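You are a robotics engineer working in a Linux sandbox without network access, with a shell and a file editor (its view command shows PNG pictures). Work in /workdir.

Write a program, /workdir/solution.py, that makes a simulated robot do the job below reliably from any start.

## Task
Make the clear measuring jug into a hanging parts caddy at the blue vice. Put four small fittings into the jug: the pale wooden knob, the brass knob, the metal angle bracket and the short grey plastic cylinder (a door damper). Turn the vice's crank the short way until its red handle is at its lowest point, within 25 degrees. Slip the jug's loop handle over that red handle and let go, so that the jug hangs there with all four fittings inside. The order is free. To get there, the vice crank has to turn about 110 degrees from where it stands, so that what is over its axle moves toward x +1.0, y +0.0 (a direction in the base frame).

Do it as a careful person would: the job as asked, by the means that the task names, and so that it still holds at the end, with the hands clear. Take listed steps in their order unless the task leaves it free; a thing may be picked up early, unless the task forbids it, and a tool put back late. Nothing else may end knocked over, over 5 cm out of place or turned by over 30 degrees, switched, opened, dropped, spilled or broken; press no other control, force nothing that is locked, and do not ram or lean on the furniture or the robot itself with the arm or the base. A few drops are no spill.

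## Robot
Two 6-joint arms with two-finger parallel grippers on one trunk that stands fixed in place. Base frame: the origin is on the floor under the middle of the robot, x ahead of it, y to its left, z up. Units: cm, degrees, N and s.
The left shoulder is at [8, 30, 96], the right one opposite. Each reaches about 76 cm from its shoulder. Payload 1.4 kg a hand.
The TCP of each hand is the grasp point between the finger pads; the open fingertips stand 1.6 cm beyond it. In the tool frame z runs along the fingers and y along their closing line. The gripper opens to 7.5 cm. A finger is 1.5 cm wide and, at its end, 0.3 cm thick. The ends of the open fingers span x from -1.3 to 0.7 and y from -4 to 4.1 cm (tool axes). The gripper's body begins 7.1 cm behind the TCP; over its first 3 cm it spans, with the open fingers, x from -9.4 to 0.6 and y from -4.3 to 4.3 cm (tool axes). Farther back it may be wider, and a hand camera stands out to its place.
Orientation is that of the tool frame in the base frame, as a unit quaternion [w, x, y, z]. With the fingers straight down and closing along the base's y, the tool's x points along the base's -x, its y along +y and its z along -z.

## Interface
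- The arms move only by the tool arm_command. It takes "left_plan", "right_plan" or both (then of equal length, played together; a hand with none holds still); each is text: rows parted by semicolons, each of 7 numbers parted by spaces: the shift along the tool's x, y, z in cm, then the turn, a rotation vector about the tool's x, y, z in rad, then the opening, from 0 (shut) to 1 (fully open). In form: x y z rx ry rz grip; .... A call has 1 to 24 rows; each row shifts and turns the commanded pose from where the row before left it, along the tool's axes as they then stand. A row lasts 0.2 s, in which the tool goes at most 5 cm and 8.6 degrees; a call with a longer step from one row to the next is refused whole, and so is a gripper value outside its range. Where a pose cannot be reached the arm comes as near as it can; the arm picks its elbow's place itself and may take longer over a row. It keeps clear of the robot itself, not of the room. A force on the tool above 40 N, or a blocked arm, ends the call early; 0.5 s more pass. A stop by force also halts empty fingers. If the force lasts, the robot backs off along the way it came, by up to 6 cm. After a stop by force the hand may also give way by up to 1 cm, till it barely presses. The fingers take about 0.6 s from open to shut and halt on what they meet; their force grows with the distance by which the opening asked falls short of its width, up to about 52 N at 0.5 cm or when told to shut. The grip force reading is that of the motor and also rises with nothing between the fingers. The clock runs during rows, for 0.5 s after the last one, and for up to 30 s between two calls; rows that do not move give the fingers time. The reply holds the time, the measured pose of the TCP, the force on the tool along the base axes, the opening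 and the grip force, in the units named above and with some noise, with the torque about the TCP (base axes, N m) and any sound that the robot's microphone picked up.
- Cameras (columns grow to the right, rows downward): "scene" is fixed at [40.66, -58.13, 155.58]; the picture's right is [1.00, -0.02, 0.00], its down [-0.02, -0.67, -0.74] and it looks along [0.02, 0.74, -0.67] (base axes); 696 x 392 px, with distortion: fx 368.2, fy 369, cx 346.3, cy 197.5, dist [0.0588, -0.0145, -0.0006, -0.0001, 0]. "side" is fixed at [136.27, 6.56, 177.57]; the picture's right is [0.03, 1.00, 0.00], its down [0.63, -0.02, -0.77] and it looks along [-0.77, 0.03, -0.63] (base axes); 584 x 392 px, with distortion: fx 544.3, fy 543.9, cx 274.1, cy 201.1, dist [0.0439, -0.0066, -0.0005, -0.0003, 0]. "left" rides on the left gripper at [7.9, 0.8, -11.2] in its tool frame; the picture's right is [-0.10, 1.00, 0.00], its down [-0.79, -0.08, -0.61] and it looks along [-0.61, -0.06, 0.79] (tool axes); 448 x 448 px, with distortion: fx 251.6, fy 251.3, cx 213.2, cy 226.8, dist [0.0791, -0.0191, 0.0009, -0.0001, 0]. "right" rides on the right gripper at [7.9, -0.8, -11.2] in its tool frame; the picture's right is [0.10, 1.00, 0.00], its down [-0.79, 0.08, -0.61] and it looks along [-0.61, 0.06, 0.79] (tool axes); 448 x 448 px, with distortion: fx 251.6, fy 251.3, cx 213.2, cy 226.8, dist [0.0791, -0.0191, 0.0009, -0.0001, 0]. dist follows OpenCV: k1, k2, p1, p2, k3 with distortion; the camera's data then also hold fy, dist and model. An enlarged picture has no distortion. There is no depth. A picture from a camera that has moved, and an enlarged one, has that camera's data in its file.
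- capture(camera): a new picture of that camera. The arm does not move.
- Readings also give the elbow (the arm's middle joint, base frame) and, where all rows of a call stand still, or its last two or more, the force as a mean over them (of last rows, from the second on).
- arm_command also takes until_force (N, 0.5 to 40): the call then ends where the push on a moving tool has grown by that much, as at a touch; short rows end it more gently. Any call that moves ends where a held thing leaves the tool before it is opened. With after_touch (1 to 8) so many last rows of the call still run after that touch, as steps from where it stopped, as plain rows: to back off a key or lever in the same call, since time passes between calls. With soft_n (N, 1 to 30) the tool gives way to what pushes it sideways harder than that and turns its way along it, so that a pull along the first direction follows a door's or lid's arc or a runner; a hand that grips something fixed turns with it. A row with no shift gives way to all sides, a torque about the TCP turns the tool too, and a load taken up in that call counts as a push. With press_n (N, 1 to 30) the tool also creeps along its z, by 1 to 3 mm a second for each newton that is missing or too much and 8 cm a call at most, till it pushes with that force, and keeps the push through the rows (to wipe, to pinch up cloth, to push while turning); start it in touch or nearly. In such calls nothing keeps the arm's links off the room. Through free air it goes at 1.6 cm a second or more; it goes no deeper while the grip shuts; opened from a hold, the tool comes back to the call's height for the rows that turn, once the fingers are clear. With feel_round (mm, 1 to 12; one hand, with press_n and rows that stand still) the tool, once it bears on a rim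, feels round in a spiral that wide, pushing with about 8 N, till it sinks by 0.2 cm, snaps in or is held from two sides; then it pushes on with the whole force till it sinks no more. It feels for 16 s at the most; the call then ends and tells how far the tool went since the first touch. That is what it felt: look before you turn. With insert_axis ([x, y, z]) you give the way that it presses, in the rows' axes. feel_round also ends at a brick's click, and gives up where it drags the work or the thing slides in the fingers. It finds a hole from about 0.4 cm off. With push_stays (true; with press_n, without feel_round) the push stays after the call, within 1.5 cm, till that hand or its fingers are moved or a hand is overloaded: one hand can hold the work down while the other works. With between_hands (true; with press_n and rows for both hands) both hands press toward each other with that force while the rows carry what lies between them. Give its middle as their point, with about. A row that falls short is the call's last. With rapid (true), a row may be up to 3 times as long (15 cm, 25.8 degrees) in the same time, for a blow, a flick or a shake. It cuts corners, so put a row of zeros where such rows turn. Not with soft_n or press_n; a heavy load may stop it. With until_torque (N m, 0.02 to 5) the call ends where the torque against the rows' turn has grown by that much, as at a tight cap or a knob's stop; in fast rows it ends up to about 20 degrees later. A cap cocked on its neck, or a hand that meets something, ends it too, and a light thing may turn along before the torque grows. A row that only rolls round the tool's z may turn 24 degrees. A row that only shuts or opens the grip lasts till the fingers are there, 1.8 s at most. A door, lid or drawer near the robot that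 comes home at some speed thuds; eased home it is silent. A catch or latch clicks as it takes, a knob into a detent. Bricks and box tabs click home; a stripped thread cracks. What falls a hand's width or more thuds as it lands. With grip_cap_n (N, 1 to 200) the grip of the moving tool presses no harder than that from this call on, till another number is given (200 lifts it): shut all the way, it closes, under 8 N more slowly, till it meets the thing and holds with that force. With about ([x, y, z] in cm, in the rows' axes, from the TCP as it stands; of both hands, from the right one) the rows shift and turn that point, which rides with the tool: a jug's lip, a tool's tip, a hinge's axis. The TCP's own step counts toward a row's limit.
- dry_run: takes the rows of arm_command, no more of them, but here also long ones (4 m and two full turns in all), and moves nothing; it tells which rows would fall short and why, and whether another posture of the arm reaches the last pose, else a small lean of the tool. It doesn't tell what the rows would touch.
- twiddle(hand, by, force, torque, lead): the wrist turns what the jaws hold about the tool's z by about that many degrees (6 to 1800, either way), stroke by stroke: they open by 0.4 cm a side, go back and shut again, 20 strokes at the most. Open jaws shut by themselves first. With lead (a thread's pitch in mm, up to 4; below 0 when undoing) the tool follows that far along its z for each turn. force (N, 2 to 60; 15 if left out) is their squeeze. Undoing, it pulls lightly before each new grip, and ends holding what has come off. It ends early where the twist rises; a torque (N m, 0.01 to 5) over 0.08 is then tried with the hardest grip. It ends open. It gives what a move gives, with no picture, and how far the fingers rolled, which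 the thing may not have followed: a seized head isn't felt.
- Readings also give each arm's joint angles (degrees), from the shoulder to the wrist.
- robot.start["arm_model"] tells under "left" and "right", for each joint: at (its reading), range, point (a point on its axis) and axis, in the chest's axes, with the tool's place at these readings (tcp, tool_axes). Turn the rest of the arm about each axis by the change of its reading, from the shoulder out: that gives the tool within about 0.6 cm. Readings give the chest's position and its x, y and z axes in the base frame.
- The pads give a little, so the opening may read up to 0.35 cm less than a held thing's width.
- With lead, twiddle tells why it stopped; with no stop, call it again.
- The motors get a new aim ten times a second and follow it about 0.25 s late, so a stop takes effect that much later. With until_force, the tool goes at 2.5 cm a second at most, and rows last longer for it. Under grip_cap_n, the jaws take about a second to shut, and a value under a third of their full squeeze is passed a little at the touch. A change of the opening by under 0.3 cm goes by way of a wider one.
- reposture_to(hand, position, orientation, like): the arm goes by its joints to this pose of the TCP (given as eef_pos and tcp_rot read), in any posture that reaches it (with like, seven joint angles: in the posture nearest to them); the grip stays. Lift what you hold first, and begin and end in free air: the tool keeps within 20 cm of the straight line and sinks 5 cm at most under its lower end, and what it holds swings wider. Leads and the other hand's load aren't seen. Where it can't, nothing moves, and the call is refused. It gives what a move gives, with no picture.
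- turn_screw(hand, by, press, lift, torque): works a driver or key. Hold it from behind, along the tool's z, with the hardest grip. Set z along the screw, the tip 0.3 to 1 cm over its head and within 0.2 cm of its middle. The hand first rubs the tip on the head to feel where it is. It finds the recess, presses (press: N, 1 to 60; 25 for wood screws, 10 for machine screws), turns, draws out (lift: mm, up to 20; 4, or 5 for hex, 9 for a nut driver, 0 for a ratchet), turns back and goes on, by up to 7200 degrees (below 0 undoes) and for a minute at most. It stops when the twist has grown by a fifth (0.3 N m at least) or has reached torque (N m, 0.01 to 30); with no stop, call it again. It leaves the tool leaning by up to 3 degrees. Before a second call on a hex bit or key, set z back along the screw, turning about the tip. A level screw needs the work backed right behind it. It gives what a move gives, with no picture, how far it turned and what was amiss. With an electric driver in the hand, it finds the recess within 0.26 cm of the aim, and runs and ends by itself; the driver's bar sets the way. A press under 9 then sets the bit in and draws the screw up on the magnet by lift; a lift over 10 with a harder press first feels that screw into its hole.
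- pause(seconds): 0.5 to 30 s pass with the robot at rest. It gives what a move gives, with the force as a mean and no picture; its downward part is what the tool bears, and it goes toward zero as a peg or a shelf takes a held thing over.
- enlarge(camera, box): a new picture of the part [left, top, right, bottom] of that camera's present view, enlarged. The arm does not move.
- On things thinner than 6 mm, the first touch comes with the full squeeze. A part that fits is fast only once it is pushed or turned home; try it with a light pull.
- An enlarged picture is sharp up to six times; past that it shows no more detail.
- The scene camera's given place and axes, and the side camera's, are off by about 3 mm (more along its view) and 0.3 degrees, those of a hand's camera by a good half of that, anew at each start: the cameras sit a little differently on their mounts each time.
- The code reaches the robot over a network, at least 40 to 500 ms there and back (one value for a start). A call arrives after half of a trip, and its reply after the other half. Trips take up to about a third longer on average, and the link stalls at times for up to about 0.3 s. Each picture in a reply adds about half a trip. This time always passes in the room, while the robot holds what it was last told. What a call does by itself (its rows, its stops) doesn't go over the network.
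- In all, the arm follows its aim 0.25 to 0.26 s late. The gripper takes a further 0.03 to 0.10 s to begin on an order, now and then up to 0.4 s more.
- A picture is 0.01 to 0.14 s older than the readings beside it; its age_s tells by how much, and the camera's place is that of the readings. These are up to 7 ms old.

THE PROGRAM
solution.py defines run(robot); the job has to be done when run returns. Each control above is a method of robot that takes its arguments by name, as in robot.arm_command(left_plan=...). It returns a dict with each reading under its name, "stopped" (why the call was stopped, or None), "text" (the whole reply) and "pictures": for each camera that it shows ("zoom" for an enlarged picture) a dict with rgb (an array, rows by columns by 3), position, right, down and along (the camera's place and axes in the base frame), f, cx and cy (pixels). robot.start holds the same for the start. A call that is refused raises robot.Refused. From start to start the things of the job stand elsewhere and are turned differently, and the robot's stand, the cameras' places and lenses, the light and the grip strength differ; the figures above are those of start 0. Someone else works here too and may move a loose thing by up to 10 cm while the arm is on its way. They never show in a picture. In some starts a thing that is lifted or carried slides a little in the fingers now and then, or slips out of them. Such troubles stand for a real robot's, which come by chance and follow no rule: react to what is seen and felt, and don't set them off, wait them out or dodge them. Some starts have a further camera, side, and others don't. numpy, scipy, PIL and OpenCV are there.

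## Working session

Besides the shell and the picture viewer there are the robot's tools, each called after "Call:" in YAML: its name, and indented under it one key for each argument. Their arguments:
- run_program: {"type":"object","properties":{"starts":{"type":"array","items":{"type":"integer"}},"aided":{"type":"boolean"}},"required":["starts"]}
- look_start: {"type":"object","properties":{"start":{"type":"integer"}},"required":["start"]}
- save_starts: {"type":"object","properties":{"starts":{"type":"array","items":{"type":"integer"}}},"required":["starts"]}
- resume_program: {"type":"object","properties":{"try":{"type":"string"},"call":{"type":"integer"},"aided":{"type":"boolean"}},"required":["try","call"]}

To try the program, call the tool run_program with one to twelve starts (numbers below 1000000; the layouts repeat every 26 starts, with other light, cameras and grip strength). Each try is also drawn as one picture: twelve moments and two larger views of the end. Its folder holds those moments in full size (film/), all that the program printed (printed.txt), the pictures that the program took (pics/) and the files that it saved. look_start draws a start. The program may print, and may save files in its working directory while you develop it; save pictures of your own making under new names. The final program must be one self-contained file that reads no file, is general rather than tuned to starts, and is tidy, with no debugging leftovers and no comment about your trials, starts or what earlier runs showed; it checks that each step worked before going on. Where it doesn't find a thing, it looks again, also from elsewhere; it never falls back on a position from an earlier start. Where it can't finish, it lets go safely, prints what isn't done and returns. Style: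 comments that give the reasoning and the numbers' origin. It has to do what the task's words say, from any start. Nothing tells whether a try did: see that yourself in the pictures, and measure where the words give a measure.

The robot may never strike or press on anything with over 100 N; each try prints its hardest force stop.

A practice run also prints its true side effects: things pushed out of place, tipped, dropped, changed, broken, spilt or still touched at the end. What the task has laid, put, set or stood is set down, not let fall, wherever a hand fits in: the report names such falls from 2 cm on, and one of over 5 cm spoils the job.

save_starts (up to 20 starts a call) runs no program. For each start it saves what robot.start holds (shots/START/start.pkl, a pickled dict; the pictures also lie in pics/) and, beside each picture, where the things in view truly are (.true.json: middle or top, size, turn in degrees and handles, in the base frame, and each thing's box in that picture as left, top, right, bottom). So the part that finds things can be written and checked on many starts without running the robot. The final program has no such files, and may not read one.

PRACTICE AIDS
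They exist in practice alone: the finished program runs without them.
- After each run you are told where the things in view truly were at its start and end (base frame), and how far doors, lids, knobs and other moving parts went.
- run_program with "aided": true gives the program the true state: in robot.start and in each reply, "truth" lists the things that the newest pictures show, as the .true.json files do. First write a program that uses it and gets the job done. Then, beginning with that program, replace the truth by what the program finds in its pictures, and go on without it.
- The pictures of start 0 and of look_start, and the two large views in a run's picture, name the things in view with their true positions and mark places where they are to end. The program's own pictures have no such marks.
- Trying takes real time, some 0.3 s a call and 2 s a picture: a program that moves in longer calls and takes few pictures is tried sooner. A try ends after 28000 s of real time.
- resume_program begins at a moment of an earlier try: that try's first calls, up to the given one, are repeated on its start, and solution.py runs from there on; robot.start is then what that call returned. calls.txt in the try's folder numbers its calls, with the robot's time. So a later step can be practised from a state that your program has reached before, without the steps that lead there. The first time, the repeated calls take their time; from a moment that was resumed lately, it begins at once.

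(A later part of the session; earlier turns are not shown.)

View /workdir/v/a.png

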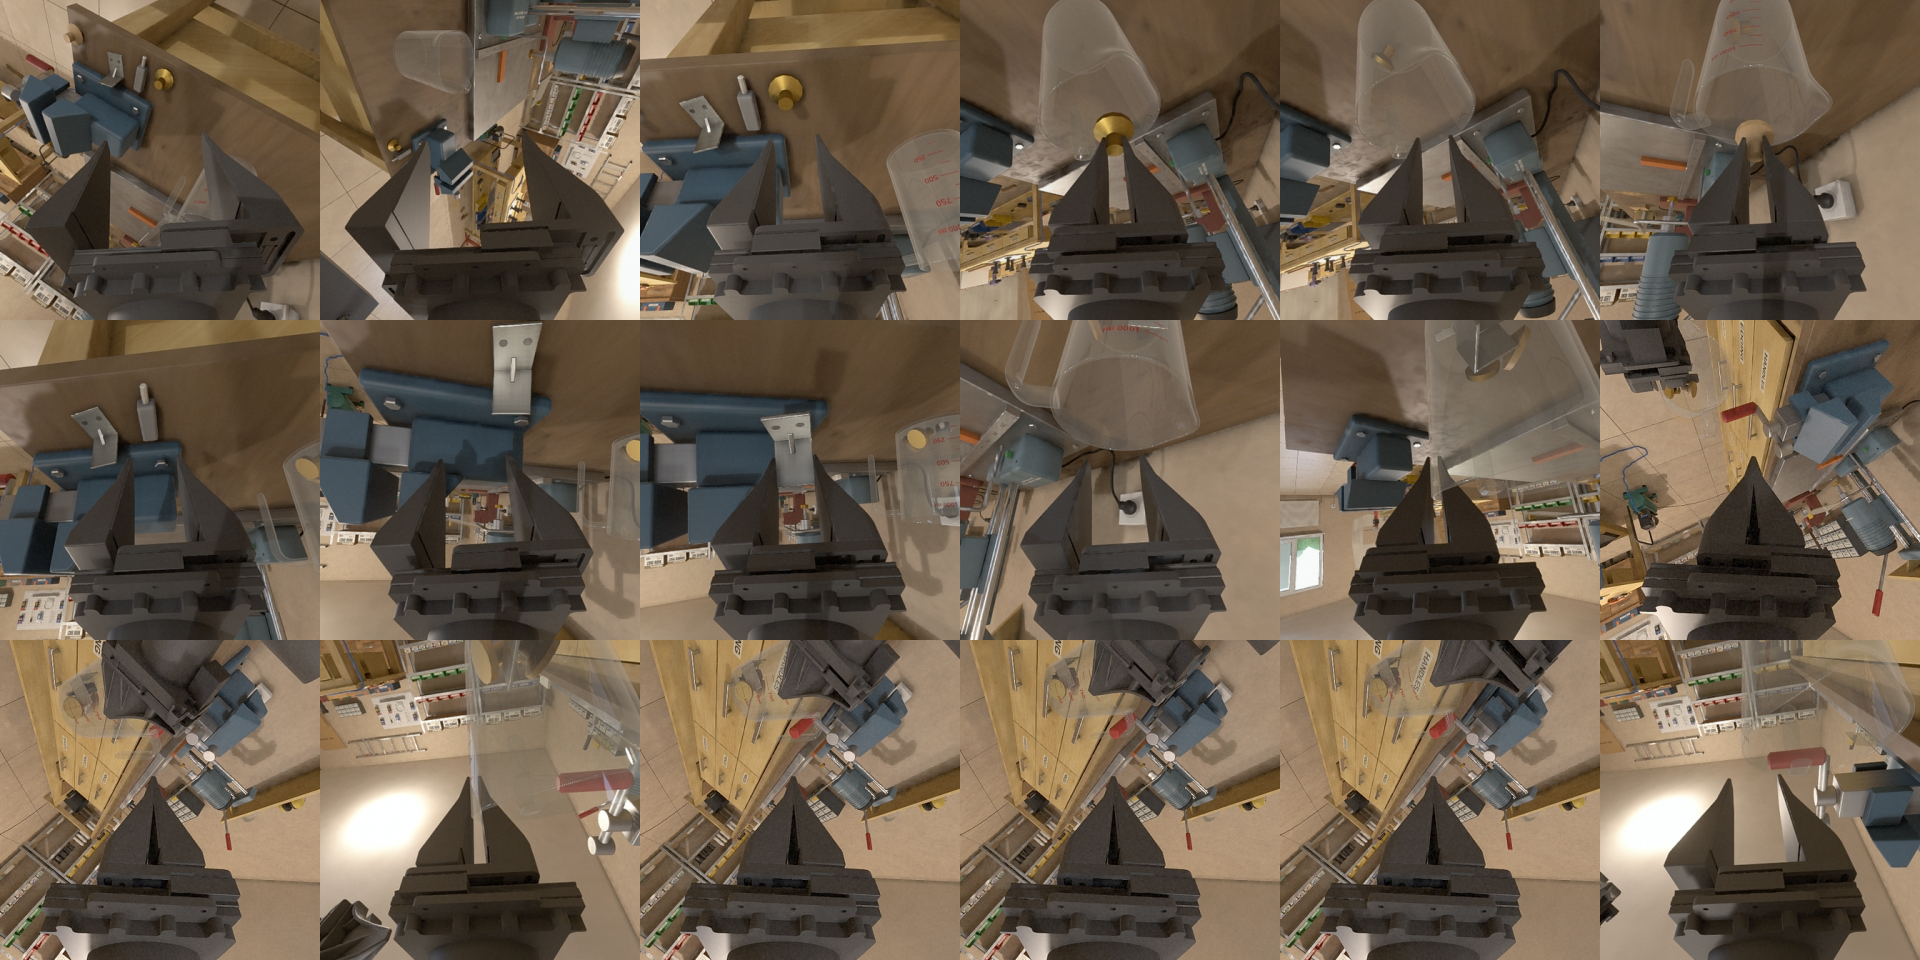

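```bash
cd /workdir; wc -l src/*.py dev/*.py; cat mk.sh; cat src/a_geom.py src/b_shapes.py
```

```text
   161 src/a_geom.py
   246 src/b_shapes.py
   150 src/c_view.py
   108 src/d1_vice.py
   312 src/e_arm.py
   184 src/f_job.py
   301 src/g_steps.py
    40 src/z_log.py
    32 dev/aid.py
    20 dev/e1.py
     4 dev/ed.py
   116 dev/geo.py
    65 dev/kin.py
    37 dev/lib.py
    52 dev/mot.py
    20 dev/t1.py
    12 dev/t2.py
    36 dev/t3.py
    22 dev/t4.py
    25 dev/t5.py
    32 dev/t6.py
    27 dev/trk.py
    34 dev/vz.py
    39 dev/x1.py
  2075 total
#!/bin/sh
cd /workdir && cat src/[a-y]*.py src/z_log.py "$@" > solution.py && python3 -m py_compile solution.py
"""Make the measuring jug into a parts caddy that hangs on the vice's crank.

Order of work: find the vice, turn its crank, put the four fittings into the
standing jug, carry the jug by its rim to the crank and hang it there.

Poses are 4 x 4 matrices, lengths cm, angles degrees. All planning is done in
the bench frame: its origin is at bench height under the crank's axle, y runs
along the axle into the vice, z up. The hands' readings are some degrees off,
so each hand calibrates itself on the vice whenever its camera sees it.
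"""
import itertools
import math

import cv2
import numpy as np
from scipy.sparse.csgraph import dijkstra
from scipy.spatial import ConvexHull
from scipy.spatial.distance import cdist
from scipy.spatial.transform import Rotation

X, Y, Z = range(3)
EYE = np.eye(4)
inv = np.linalg.inv
RANDOM = np.random.default_rng(0)


class Trouble(Exception):
    """A step cannot be done as things stand."""


# ---------------------------------------------------------------- poses
# These take arrays as well, so that many candidates are handled at once.

def length(v):
    return np.linalg.norm(v, axis=-1)


def unit(v):
    return v / (length(v)[..., None] + 1e-12)


def wrap(angle):
    return (angle + 180) % 360 - 180


def heading(v):
    return np.degrees(np.arctan2(v[..., Y], v[..., X]))


def grid(*ranges):
    """All combinations of the ranges' values, as one flat array per range."""
    return [a.ravel() for a in np.meshgrid(*ranges, indexing="ij")]


def shift(x=0.0, y=0.0, z=0.0):
    offset = np.stack(np.broadcast_arrays(x, y, z), -1)
    pose = np.tile(EYE, offset.shape[:-1] + (1, 1))
    pose[..., :3, 3] = offset
    return pose


def turn(axis, angle):
    pose = np.tile(EYE, np.shape(angle) + (1, 1))
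    i, j = (axis + 1) % 3, (axis + 2) % 3
    pose[..., i, i] = pose[..., j, j] = np.cos(np.radians(angle))
    pose[..., j, i] = np.sin(np.radians(angle))
    pose[..., i, j] = -pose[..., j, i]
    return pose


def stand(x, y, yaw):
    """Pose of a thing that stands on the bench."""
    return shift(x, y) @ turn(Z, yaw)


def motion(v):
    """Pose from a shift and a rotation vector; amount() is the reverse."""
    pose = shift(*v[:3])
    pose[:3, :3] = Rotation.from_rotvec(v[3:], degrees=True).as_matrix()
    return pose


def amount(pose):
    return np.r_[pose[:3, 3], Rotation.from_matrix(pose[:3, :3]).as_rotvec(degrees=True)]


def between(a, b, part):
    return a @ motion(part * amount(inv(a) @ b))


def spot(pose):
    return pose[..., :3, 3]


def rotate(pose, vectors):
    return vectors @ np.swapaxes(pose[..., :3, :3], -1, -2)


def carry(pose, points):
    """Points (n x 3) of a pose's own frame, in the outer frame."""
    return rotate(pose, points) + spot(pose)[..., None, :]


def slant(pose):
    """Angle between a pose's z and the vertical."""
    return np.degrees(np.arccos(np.clip(pose[..., Z, Z], -1, 1)))


def derivative(function, x):
    at = function(x)
    return np.stack([(function(x + 1e-3 * e) - at) / 1e-3 for e in np.eye(len(x))], -1)


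# ---------------------------------------------------------------- arm kinematics
# Link lengths and ranges are those of robot.start["arm_model"]. Side is +1
# for the left arm and -1 for the right one, which is its mirror image.

DOWN = turn(Y, 180)                     # fingers down, closing along y
UPPER_ARM, WRIST_LINK = 26.4, 7.4
FOREARM = np.array([24.5, 0, 6.0])
WRIST_TO_TCP = np.array([4.4, 0, 16.62])
ELBOW_STRAIGHT = math.degrees(math.atan2(FOREARM[Z], FOREARM[X]))
JOINT_LOW = np.array([-148, -88, ELBOW_STRAIGHT + 8, -88, 2, -118])
JOINT_HIGH = np.array([173, 118, 175, 88, 178, 118])


def forward(joints, side):
    """Frames of elbow, forearm's end, wrist and tool, in the base frame."""
    q = np.moveaxis(joints, -1, 0)
    shoulder = shift(6, 30 * side, 96) @ turn(Z, -side * q[0]) @ shift(2) @ turn(Y, q[1])
    elbow = shoulder @ shift(z=UPPER_ARM) @ turn(Y, q[2] - 90)
    link = elbow @ shift(*FOREARM) @ turn(Y, q[3] - 90)
    wrist = link @ shift(z=-WRIST_LINK) @ turn(X, side * (q[4] - 90))
    return elbow, link, wrist, wrist @ turn(Z, side * q[5]) @ DOWN @ shift(*WRIST_TO_TCP)


def backward(tool, side):
    """Joint angles, elbow up, for a tool pose in the base frame; NaN out of reach."""
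    wrist = spot(tool @ shift(*-WRIST_TO_TCP)) - [6, 30 * side, 96]
    azimuth = heading(wrist)
    in_plane = turn(Z, -azimuth) @ tool
    swing = np.degrees(np.arcsin(np.clip(in_plane[..., Y, Z], -1, 1)))
    pitch = (np.degrees(np.arctan2(in_plane[..., X, Z], in_plane[..., Z, Z])) + 60) % 360 - 60
    roll = heading((turn(X, -swing) @ turn(Y, 180 - pitch) @ in_plane @ DOWN)[..., X])
    out = length(wrist[..., :2]) - 2 - WRIST_LINK * np.sin(np.radians(pitch))
    up = wrist[..., Z] - WRIST_LINK * np.cos(np.radians(pitch))
    forearm = length(FOREARM)
    cosine = (out ** 2 + up ** 2 - UPPER_ARM ** 2 - forearm ** 2) / (2 * UPPER_ARM * forearm)
    bend = np.arccos(np.where(np.abs(cosine) < 1, cosine, np.nan))
    shoulder = np.degrees(np.arctan2(out, up)
                          - np.arctan2(forearm * np.sin(bend), UPPER_ARM + forearm * cosine))
    elbow = np.degrees(bend) + ELBOW_STRAIGHT
    return np.stack([-side * azimuth, shoulder, elbow, pitch - shoulder - elbow,
                     90 + side * swing, side * roll], -1)


def leeway(joints):
    """Degrees to the nearest joint limit; negative where a pose is out of reach."""
    return np.nan_to_num(np.minimum(joints - JOINT_LOW, JOINT_HIGH - joints).min(-1), nan=-99)


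# ---------------------------------------------------------------- shapes
# All sizes were measured in enlarged pictures of the things.

COMPASS = unit(np.array([d for d in itertools.product((-1, 0, 1), repeat=3) if any(d)]))
FAR = 5.0                               # clearances beyond this are all alike


class Solid:
    """A convex body: an obstacle, a screen for the view, or a source of edges."""

    def __init__(self, points, crease=50):
        self.points = np.asarray(points, float)
        hull = ConvexHull(self.points)
        self.faces = np.unique(hull.equations.round(4), axis=0)
        # Bevel planes make the largest plane distance a close bound on the true one.
        bevels = np.c_[COMPASS, -(self.points @ COMPASS.T).max(0)]
        self.planes = np.r_[self.faces, bevels].astype(np.float32)
        self.low, self.high = self.points.min(0), self.points.max(0)
        face, corner = np.nonzero(hull.neighbors > np.arange(len(hull.neighbors))[:, None])
        normals = hull.equations[np.stack([face, hull.neighbors[face, corner]], 1), :3]
        flat = (normals[:, 0] * normals[:, 1]).sum(1)
        ends = hull.simplices[face[:, None], (corner[:, None] + [1, 2]) % 3]
        self.edges, self.normals = self.points[ends[flat < 0.9995]], normals[flat < 0.9995]
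        self.sharp = flat[flat < 0.9995] < math.cos(math.radians(crease))

    def distance(self, points):
        return (self.planes[:, :3] @ points.T + self.planes[:, 3:]).max(0)

    def hides(self, points, eye):
        """Whether the line from a point to the eye passes through the body."""
        height = points @ self.faces[:, :3].T + self.faces[:, 3] + 0.08
        rate = (eye - points) @ self.faces[:, :3].T
        crossing = -height / np.where(np.abs(rate) < 1e-9, 1e-9, rate)
        enters = np.where(rate <= -1e-9, crossing, 0).max(-1).clip(0)
        return enters < np.where(rate > -1e-9, crossing, 1).min(-1).clip(None, 1)


def box(x0, x1, y0, y1, z0, z1, bevel=0.0):
    b = bevel
    corners = np.stack(grid([x0 + b, x1 - b], [y0 + b, y1 - b], [z0 + b, z1 - b]), 1)
    return (corners[:, None] + b * COMPASS).reshape(-1, 3) if b else corners


def lathe(axis, *profile, sides=20):
    """Points of a turned body from (radius, place along the axis) pairs."""
    angles = np.arange(sides) * 2 * np.pi / sides
    points = [[r * math.cos(a), r * math.sin(a), h] for r, h in profile for a in angles]
    return np.roll(points, (axis + 1) % 3, axis=1)


def chain(points, spacing):
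    """Points strung along a polyline."""
    points = np.asarray(points, float)
    legs = [np.linspace(a, b, math.ceil(length((b - a)[:3]) / spacing), endpoint=False)
            for a, b in zip(points, points[1:])]
    return np.concatenate(legs + [points[-1:]])


def hidden(points, eye, solids):
    return np.any([s.hides(points, eye) for s in solids], axis=0)


def outline(solids, eye, spacing):
    """Points and directions along the silhouettes and sharp edges that the eye sees."""
    found = []
    for solid in solids:
        start, run = solid.edges[:, 0], solid.edges[:, 1] - solid.edges[:, 0]
        facing = np.einsum("ijk,ik->ij", solid.normals, eye - start) > 0
        shown = (facing[:, 0] != facing[:, 1]) | (facing[:, 0] & solid.sharp)
        ends = np.cumsum(length(run) * shown)
        along = np.arange(spacing / 2, ends[-1], spacing)
        edge = np.searchsorted(ends, along)
        ways = unit(run[edge])
        points = solid.edges[edge, 1] - ways * (ends[edge] - along)[:, None]
        others = [s for s in solids if s is not solid]
        free = ~hidden(points, eye, others) if others else np.ones(len(points), bool)
        found.append(np.c_[points, ways][free])
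    found = np.concatenate(found)
    return found[:, :3], found[:, 3:]


def clearance(balls, radii, obstacles):
    """Least gap between balls (... x n x 3) and obstacles, FAR at the most."""
    points = balls.reshape(-1, 3).astype(np.float32)
    radius = np.broadcast_to(radii, balls.shape[:-1]).ravel()
    gap = np.full(len(points), FAR)
    x, y, z = points.T.copy()
    for thing in obstacles:
        low, high = thing.low - FAR - radii.max(), thing.high + FAR + radii.max()
        near = np.nonzero((x > low[X]) & (x < high[X]) & (y > low[Y]) & (y < high[Y])
                          & (z > low[Z]) & (z < high[Z]))[0]
        if len(near):
            gap[near] = np.minimum(gap[near], thing.distance(points[near]) - radius[near])
    return gap.reshape(balls.shape[:-1]).min(-1)


# The vice, bolted to a corner of the bench.
BENCH_HEIGHT = 86.0                     # over the floor
BENCH_FRONT, BENCH_END = -15.92, 6.04   # x and y of the two edges at that corner
BENCH_BACK, BENCH_WALL = 16.5, 68.0     # where the boring machine and the wall begin
AXLE_HEIGHT, CRANK_RADIUS = 5.2, 6.0
PEG_RADIUS, PEG_TIP, PEG_ROOT = 1.07, -8.73, -1.94   # the peg is the crank's red handle
CRANK_START = 70.0                      # from the top toward +x: the task's 110 short of 180


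def jaw(*profile):
    return Solid([[x, y, z] for x in (-5.92, 5.92) for y, z in profile], crease=25)


VICE = [Solid(box(-7.46, 7.46, 6.94, 24.9, 0, 1.69, 0.4)),
        Solid(box(-3.49, 3.49, 10.99, 23.84, 1.2, 8.41, 0.6)),
        jaw((10.98, 8.58), (16.81, 8.58), (12.94, 13.44), (10.98, 13.44)),
        jaw((2.92, 7.87), (8.16, 7.87), (8.16, 13.44), (6.3, 13.44)),
        Solid(box(2.48, 3.56, 2.82, 6.73, 2.58, 8)),
        Solid(box(-3.56, -2.48, 2.82, 6.73, 2.58, 8)),
        Solid(box(-2.15, 2.15, -0.06, 12, 3.01, 7.39))]
BOLTS = [Solid(lathe(Z, (0.82, 1), (0.82, 2.24), sides=6) + [x, y, 0])
         for x in (-5.53, 5.53) for y in (9.4, 22.41)]
BENCH_TOP = Solid(box(BENCH_FRONT, 60, BENCH_END, 90, -2.42, 0))
ROOM = [Solid(box(BENCH_FRONT, 60, BENCH_END - 1, 90, -80, -2.42)),     # drawers with handles
        Solid(box(BENCH_BACK, 60, BENCH_END, 90, 0, 70)),
        Solid(box(-90, 60, BENCH_WALL, 90, -80, 90))]
CRANK_PARTS = [lathe(Y, (1.39, -2.7), (1.39, -0.36)),
               lathe(Z, (0.51, -4), (0.51, CRANK_RADIUS)) + [0, -1.79, 0],
               lathe(Y, (1.27, -3.01), (1.27, -0.74)) + [0, 0, -4.8],
               lathe(Y, (PEG_RADIUS - 0.3, PEG_TIP), (PEG_RADIUS, PEG_TIP + 0.3),
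                     (PEG_RADIUS, PEG_ROOT)) + [0, 0, CRANK_RADIUS]]


def crank_pose(angle):
    return shift(z=AXLE_HEIGHT) @ turn(Y, angle)


def crank_solids(angle):
    """Hub, arm, counterweight and, last, the peg."""
    return [Solid(carry(crank_pose(angle), part)) for part in CRANK_PARTS]


def peg_spot(angle, y):
    return spot(crank_pose(angle) @ shift(0, y, CRANK_RADIUS))


# The jug: origin in the middle of its foot, x toward the handle.
JUG_HEIGHT, JUG_FOOT, JUG_RIM = 14.5, 5.05, 5.9
HANDLE = np.array([[5.7, 0, 13.35], [8.2, 0, 13.35], [9.45, 0, 12.1], [9.45, 0, 4.1]])
HANDLE_WIDTH, HANDLE_DEPTH = 2.0, 1.2


def jug_radius(height):
    return JUG_FOOT + (JUG_RIM - JUG_FOOT) * np.clip(height / JUG_HEIGHT, 0, 1)


class JugWall:
    """The jug's thin wall as an obstacle, hollow so that fingers can go inside."""

    def __init__(self, pose):
        self.into = inv(pose)
        corners = carry(pose, box(-JUG_RIM, JUG_RIM, -JUG_RIM, JUG_RIM, 0, JUG_HEIGHT))
        self.low, self.high = corners.min(0), corners.max(0)

    def distance(self, points):
        x, y, z = carry(self.into, points).T
        off_wall = np.abs(np.hypot(x, y) - jug_radius(z) + 0.15)
        return np.hypot(off_wall, (np.abs(z - JUG_HEIGHT / 2) - JUG_HEIGHT / 2).clip(0)) - 0.15


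def jug_obstacles(pose):
    """Spout, handle and, last, the wall."""
    parts = [box(-7.2, -5.5, -1.8, 1.8, 12, JUG_HEIGHT), box(5.8, 10.1, -1, 1, 3.5, 14)]
    return [Solid(carry(pose, part)) for part in parts] + [JugWall(pose)]


def jug_balls():
    """The jug as a load: rows of x, y, z, radius."""
    rings = [lathe(Z, (jug_radius(z) - 1, z), sides=14) for z in (1, 5, 9.5, JUG_HEIGHT - 1)]
    body = np.concatenate(rings + [[[-6.2, 0, JUG_HEIGHT - 1]], chain(HANDLE, 1.5)])
    return np.c_[body, np.ones(len(body))]


class Rest:
    """One way in which a fitting can lie on the bench, and how to pinch it then.

    A grip is (x, y, height of the fingertips, directions of the closing line,
    width held, largest lean of the closing line), all in the resting frame.
    """

    def __init__(self, parts, grips, pose=EYE, symmetry=360):
        parts = [carry(pose, part) for part in parts]
        every = np.concatenate(parts)
        middle = (every.min(0) + every.max(0)) / 2
        self.parts = [part - [middle[X], middle[Y], every[:, Z].min()] for part in parts]
        self.solids = [Solid(part) for part in self.parts]
        self.grips, self.symmetry = grips, symmetry
        self.top = np.ptp(every[:, Z])


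KNOB = [lathe(Z, (1.55, 0), (1.7, 0.2), (1.7, 0.55), (0.65, 1.4)), lathe(Z, (0.65, 1.2), (0.65, 2.6))]
DAMPER = [box(-3.1, 1.4, -0.8, 0.8, 0, 1.4, 0.25), lathe(X, (0.35, 1.2), (0.35, 3.1), sides=12) + [0, 0, 0.7]]
BRACKET = [box(-2, 2, -1.5, 1.5, 0, 0.2), box(-2, -1.8, -1.5, 1.5, 0, 4)]
KNOB_RESTS = [Rest(KNOB, [(0, 0, 1.4, range(0, 180, 15), 1.3, 12)], symmetry=1)]
RESTS = {"wooden knob": KNOB_RESTS,
         "brass knob": KNOB_RESTS,
         "damper": [Rest(DAMPER, [(x, 0, 0.3, [90], 1.6, 16) for x in (-1.6, -0.8, 0.2)])],
         "bracket": [Rest(BRACKET, [(-1.8, 0, 1.6, [90], 3.0, 8), (-1.9, 0, 2.4, [0], 0.2, 12)])]}


class Fitting:
    def __init__(self, name, rest, pose):
        self.name, self.rest, self.pose = name, rest, pose
        self.solids = [Solid(carry(pose, part)) for part in rest.parts]
        self.points = np.concatenate([solid.points for solid in self.solids])


# The hand, in the tool frame. A finger is a triangular plate, thin at the tip;
# its rim is given as x, z and the thickness there.
FINGERTIP, FINGER_EDGE, FULL_OPENING = 1.6, 0.7, 7.5
FINGER_RIM = np.array([[0.7, -5.8, 2.55], [0.7, -4.7, 2.55], [0.7, -1.2, 0.9], [0.7, 1.6, 0.3],
                       [-0.5, 1.6, 0.3], [-3.3, -1.2, 0.9], [-6.0, -3.6, 2.1],
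                       [-9.4, -4.8, 2.55], [-9.4, -5.8, 2.55]])


def finger_points(rim, opening, side):
    x, z, thickness = np.tile(rim, (2, 1)).T
    thickness[:len(rim)] = 0
    return np.stack([x, side * (opening / 2 + thickness), z], 1)


def hand_parts(opening):
    """Corner points of the convex pieces of the hand that its own camera sees."""
    pieces = [FINGER_RIM[2:6], FINGER_RIM[[0, 1, 2, 5, 6]], FINGER_RIM[[0, 1, 6, 7, 8]]]
    return [finger_points(piece, opening, side) for piece in pieces for side in (1, -1)] + [
        box(-9.4, 0.7, -4.3, 4.3, -8.2, -5.8), lathe(Z, (3, -8), (3, -14), sides=8) - [4.4, 0, 0]]


def hand_balls(opening):
    """The hand as rows of x, y, z, radius: fingers, rails, motor, wrist and camera."""
    rim = np.r_[chain(FINGER_RIM[1:-1], 1.0), [[-1.5, -2.5, 1.5], [-3.5, -4.5, 2.5]]]
    fingers = np.concatenate([finger_points(rim, opening, side) for side in (1, -1)])
    rails = [[x, y, -7, 1.45] for x, y in
             ((-8.2, -3.1), (-0.5, -3.1), (-0.5, 3.1), (-8.2, 3.1), (-8.2, -3.1))]
    return np.concatenate([np.c_[fingers, np.zeros(len(fingers))], chain(rails, 1.6),
                           chain([[-4.4, 0, -9, 3.1], [-4.4, 0, -17, 3.5]], 2.7),
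                           chain([[-1, 0, -11.9, 0.8], [7, 0, -11.9, 0.8]], 1.4),
                           [[-8, 0, -9.2, 1.8], [8.7, 0, -11.7, 2.2]]])
```

```bash
cd /workdir; cat src/c_view.py src/d1_vice.py
```

```text
# ---------------------------------------------------------------- pictures

DIRECTIONS = 8                          # edge directions told apart in a coarse search


def camera_pose(picture):
    """Where the picture says that it was taken from, in the base frame."""
    pose = shift(*picture["position"])
    axes = np.array([picture["right"], picture["down"], picture["along"]]).T
    pose[:3, :3] = Rotation.from_matrix(axes).as_matrix()
    return pose


class View:
    """An undistorted picture with the place of its camera."""

    def __init__(self, picture, camera):
        self.camera, self.focal = camera, picture["f"]
        self.centre = np.array([picture["cx"], picture["cy"]])
        self.rgb = cv2.GaussianBlur(picture["rgb"].astype(np.float32), (0, 0), 0.8)
        red, green, blue = cv2.split(self.rgb)
        total = red + green + blue + 30
        # Log brightness and two colour ratios: steps in these hardly depend on the light.
        self.tones = np.dstack([np.log(total), 2.5 * (red - blue) / total,
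                                2.5 * (2 * green - red - blue) / total])
        self.free = np.zeros(total.shape, np.uint8)
        self.free[3:-3, 3:-3] = 1
        self.ridges = {}
        self.calibrated = False

    @property
    def eye(self):
        return spot(self.camera)

    def pixels(self, points):
        local = (points - self.eye) @ self.camera[:3, :3]
        return self.centre + self.focal * local[..., :2] / local[..., 2:].clip(0.5)

    def scale(self, point):
        """Pixels per cm at a point."""
        return self.focal / max((point - self.eye) @ self.camera[:3, Z], 5)

    def cover(self, bodies, margin):
        """Mask of the pixels that convex bodies (each as points) take up."""
        mask = np.zeros_like(self.free)
        for points in bodies:
            corners = self.pixels(points).clip(-9000, 9000).round().astype(np.int32)
            cv2.fillConvexPoly(mask, cv2.convexHull(corners), 1)
        return cv2.dilate(mask, np.ones((2 * margin + 1,) * 2)) > 0

    def cells(self, pixels):
        """Index of the nearest pixels; what lies outside goes to the border, which is not free."""
        rows, columns = self.free.shape
        whole = (pixels + 0.5).astype(np.int32)
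        return whole[..., 1].clip(0, rows - 1), whole[..., 0].clip(0, columns - 1)

    def sees(self, points):
        return self.free[self.cells(self.pixels(points))] > 0

    def normals(self, points, ways):
        """Picture directions across edges that run through points along ways."""
        run = unit(self.pixels(points + 0.01 * ways) - self.pixels(points))
        return np.stack([-run[..., 1], run[..., 0]], -1)

    def edge_maps(self, slack):
        """For each direction, how sure an edge within slack pixels is, from 0 to 1."""
        if slack not in self.ridges:
            gx, gy = (cv2.Sobel(self.tones, -1, *order, scale=0.25) for order in ((1, 0), (0, 1)))
            angles = np.arange(DIRECTIONS) * np.pi / DIRECTIONS
            steps = [length(gx * math.cos(a) + gy * math.sin(a)) for a in angles]
            grain = max(2.5 * np.median(steps[0]), 0.03)
            disc = cv2.getStructuringElement(cv2.MORPH_ELLIPSE, (2 * slack + 1,) * 2)
            maps = []
            for k in range(DIRECTIONS):
                step = (steps[k] - 1.5 * steps[k - DIRECTIONS // 2]).clip(0) ** 2
                sure = cv2.dilate(step / (step + grain ** 2), disc)
                maps.append(cv2.GaussianBlur(sure, (0, 0), 0.4 + slack / 2))
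            self.ridges[slack] = np.array(maps)
        return self.ridges[slack]

    def support(self, points, normals, slack):
        """Edge strength at points, and whether each point is in sight."""
        cells = self.cells(self.pixels(points))
        direction = np.round(heading(normals) * DIRECTIONS / 180).astype(int) % DIRECTIONS
        return self.edge_maps(slack)[(direction, *cells)], self.free[cells] > 0

    def nearest_edges(self, pixels, normals, reach):
        """Offset to the best edge along each normal, and a weight for its strength."""
        offsets = np.arange(-reach - 1, reach + 2)
        line = pixels[:, None] + offsets[:, None] * normals[:, None]
        sideways = (normals[:, ::-1] * [1, -1])[:, None]
        profile = sum(cv2.remap(self.tones, (line + k * sideways).astype(np.float32), None,
                                cv2.INTER_LINEAR, borderMode=cv2.BORDER_REPLICATE)
                      for k in (-1.5, 0, 1.5)) / 3
        step = length(profile[:, 2:] - profile[:, :-2])
        before, step, after, offsets = step[:, :-2], step[:, 1:-1], step[:, 2:], offsets[2:-2]
        peak = step * ((step >= before) & (step >= after))
        merit = peak / (peak + 0.12) * np.exp(-(offsets / reach) ** 2)
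        best = np.arange(len(pixels)), merit.argmax(1)
        bend = np.minimum(before + after - 2 * step, -1e-6)[best]
        fraction = ((before - after)[best] / (2 * bend)).clip(-0.5, 0.5)
        return offsets[best[1]] + fraction, ((peak[best] - 0.03) / 0.1).clip(0, 1)


def align(views, edges, place, spread, reaches, start=None):
    """Fit a model's edges to those in the views.

    edges(eye) gives the model's edges in its own frame, place(x) its pose for
    the unknowns x, and spread their covariance about zero. The search range in
    pixels narrows through reaches. Returns x, the information that the pictures
    gave on it, and the share of the edges in sight that were met.
    """
    x = np.zeros(len(spread)) if start is None else np.array(start, float)
    prior = inv(spread)
    for reach in reaches:
        pose, matches = place(x), []
        for view in views:
            own, ways = edges(spot(inv(pose) @ view.camera))
            shown = view.sees(carry(pose, own))
            if shown.sum() > 8:
                points, ways = carry(pose, own[shown]), rotate(pose, ways[shown])
                pixels, normals = view.pixels(points), view.normals(points, ways)
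                offsets, weights = view.nearest_edges(pixels, normals, reach)
                targets = pixels + offsets[:, None] * normals
                matches.append((view, own[shown], targets, normals, weights))
        if not matches:
            return x, np.zeros_like(prior), 0.0

        def misses(x):
            return np.concatenate([((view.pixels(carry(place(x), own)) - targets) * normals).sum(1)
                                   for view, own, targets, normals, _ in matches])

        strength = np.concatenate([match[-1] for match in matches])
        noise, slope = max(reach / 4, 0.7), derivative(misses, x)
        for _ in range(4):
            miss = misses(x)
            # Neighbouring points share their errors, so eight count as one.
            weight = strength / (noise ** 2 + miss ** 2) / 8
            information = slope.T @ (slope * weight[:, None])
            x = x - np.linalg.solve(information + prior, slope.T @ (weight * miss) + prior @ x)
    return x, information, float(np.mean(strength * (np.abs(misses(x)) < 1.2)))


def vice_edges(eye):
    """Edges of the vice without its crank, and of the bench corner under it."""
    points, ways = outline(VICE + BOLTS + [BENCH_TOP], eye, 0.6)
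    near = (points[:, X] < BENCH_BACK) & (points[:, Y] < 50)
    return points[near], ways[near]


# ---------------------------------------------------------------- finding the vice

def blueness(view):
    return (-view.tones[..., 1] / 0.3).clip(0, 1)


def redness(view):
    """The peg is as poor in green as in blue, unlike the wood around it."""
    return ((-view.tones[..., 2] - 0.25) / 0.3).clip(0, 1)


def peg_points(angle):
    """Points along the peg's axis (... x 6 x 3)."""
    return peg_spot(np.asarray(angle)[..., None], np.linspace(PEG_TIP + 0.8, PEG_ROOT - 0.8, 6))


def vice_guesses(view):
    """Places in the base frame where a blue body with a red peg fits the picture, best first."""
    inside = np.concatenate([(s.points[::len(s.points) // 8] + 0.6 * s.points.mean(0)) / 1.6
                             for s in VICE[:4]])
    around = chain([[-12, 0, 0], [-12, 30, 0], [12, 30, 0], [12, 0, 0]], 4)
    x, y, yaw = grid(np.arange(25, 95, 2), np.arange(-60, 70, 2), np.arange(0, 360, 15))
    poses = shift(z=BENCH_HEIGHT) @ stand(x, y, yaw)

    def mean(picture, points):
        smooth = cv2.GaussianBlur(picture * view.free, (0, 0), view.focal / 200)
        return smooth[view.cells(view.pixels(carry(poses, points)))].mean(1)

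    merit = (mean(blueness(view), inside) - mean(blueness(view), around)
             + mean(redness(view), peg_points(CRANK_START)))
    guesses = []
    for _ in range(4):
        best = merit.argmax()
        guesses.append(poses[best])
        merit[(np.hypot(x - x[best], y - y[best]) < 8) & (np.abs(wrap(yaw - yaw[best])) < 50)] = -9
    return guesses


def fit_vice(view, guess):
    """Refine a guess at the vice's pose on its edges; returns the pose and the fit's quality."""
    steps, fits = np.arange(-5, 5.1, 0.4), []
    x, y = grid(steps, steps)
    for yaw in range(-18, 19, 4):
        pose = guess @ shift(y=12) @ turn(Z, yaw) @ shift(y=-12)
        points, ways = vice_edges(spot(inv(pose) @ view.camera))
        normals = view.normals(carry(pose, points[::2]), rotate(pose, ways[::2]))
        poses = pose @ shift(x, y)
        slack = math.ceil(0.25 * view.scale(spot(guess)))
        strength, shown = view.support(carry(poses, points[::2]), normals, slack)
        merit = (strength * shown).mean(1)
        fits.append((merit.max(), poses[merit.argmax()]))
    coarse = max(fits, key=lambda fit: fit[0])[1]

    def place(x):
        return coarse @ stand(*x[:3]) @ shift(z=x[3])

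    x, _, quality = align([view], vice_edges, place, np.diag([1, 1, 4, 0.3]) ** 2, (10, 8, 6, 4, 3))
    return place(x), quality


def enlarged(robot, camera, middle=None, radius=None, wide=None):
    """Picture of a camera's whole view, or of a ball that the view wide shows."""
    rows, columns = robot.start["pictures"][camera]["rgb"].shape[:2]
    size = np.array([columns, rows])
    low, high = np.zeros(2), size
    if wide is not None:
        # An enlarged picture keeps the camera's shape and gains nothing past six times.
        half = size * np.clip(radius * wide.scale(middle) / rows, 1 / 12, 1 / 2)
        centre = wide.pixels(middle).clip(half, size - half)
        low, high = centre - half, centre + half
    return robot.enlarge(camera=camera, box=[int(v) for v in (*low, *high)])["pictures"]["zoom"]


def find_vice(robot, camera):
    """The bench frame in the base frame, or None if this camera does not show the vice."""
    picture = enlarged(robot, camera)
    wide = View(picture, camera_pose(picture))
    best, best_quality = None, 0.45
    for guess in vice_guesses(wide):
        picture = enlarged(robot, camera, spot(guess @ shift(0, 10, 5)), 20, wide)
        pose, quality = fit_vice(View(picture, camera_pose(picture)), guess)
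        if quality > best_quality:
            best, best_quality = pose, quality
        if quality > 0.65:
            break
    return best


def crank_angle(view):
    """The crank's angle as a view shows it, or None if it does not show the peg."""
    angles = np.arange(0, 360, 3)
    points = peg_points(angles)
    red = cv2.GaussianBlur(redness(view) * view.free, (0, 0), 0.4 * view.scale(points[0, 0]))
    merit = red[view.cells(view.pixels(points))].mean(1)
    if merit.max() < 0.3:
        return None
    coarse, parts = angles[merit.argmax()], [Solid(part) for part in CRANK_PARTS]

    def edges(eye):
        points, ways = outline(parts, eye, 0.3)
        free = ~hidden(carry(crank_pose(coarse), points), view.eye, VICE)
        return points[free], ways[free]

    x, _, quality = align([view], edges, lambda x: crank_pose(coarse + x[0]) @ shift(y=x[1]),
                          np.diag([6, 0.2]) ** 2, (10, 7, 5, 3))
    return coarse + x[0] if quality > 0.4 else None
```

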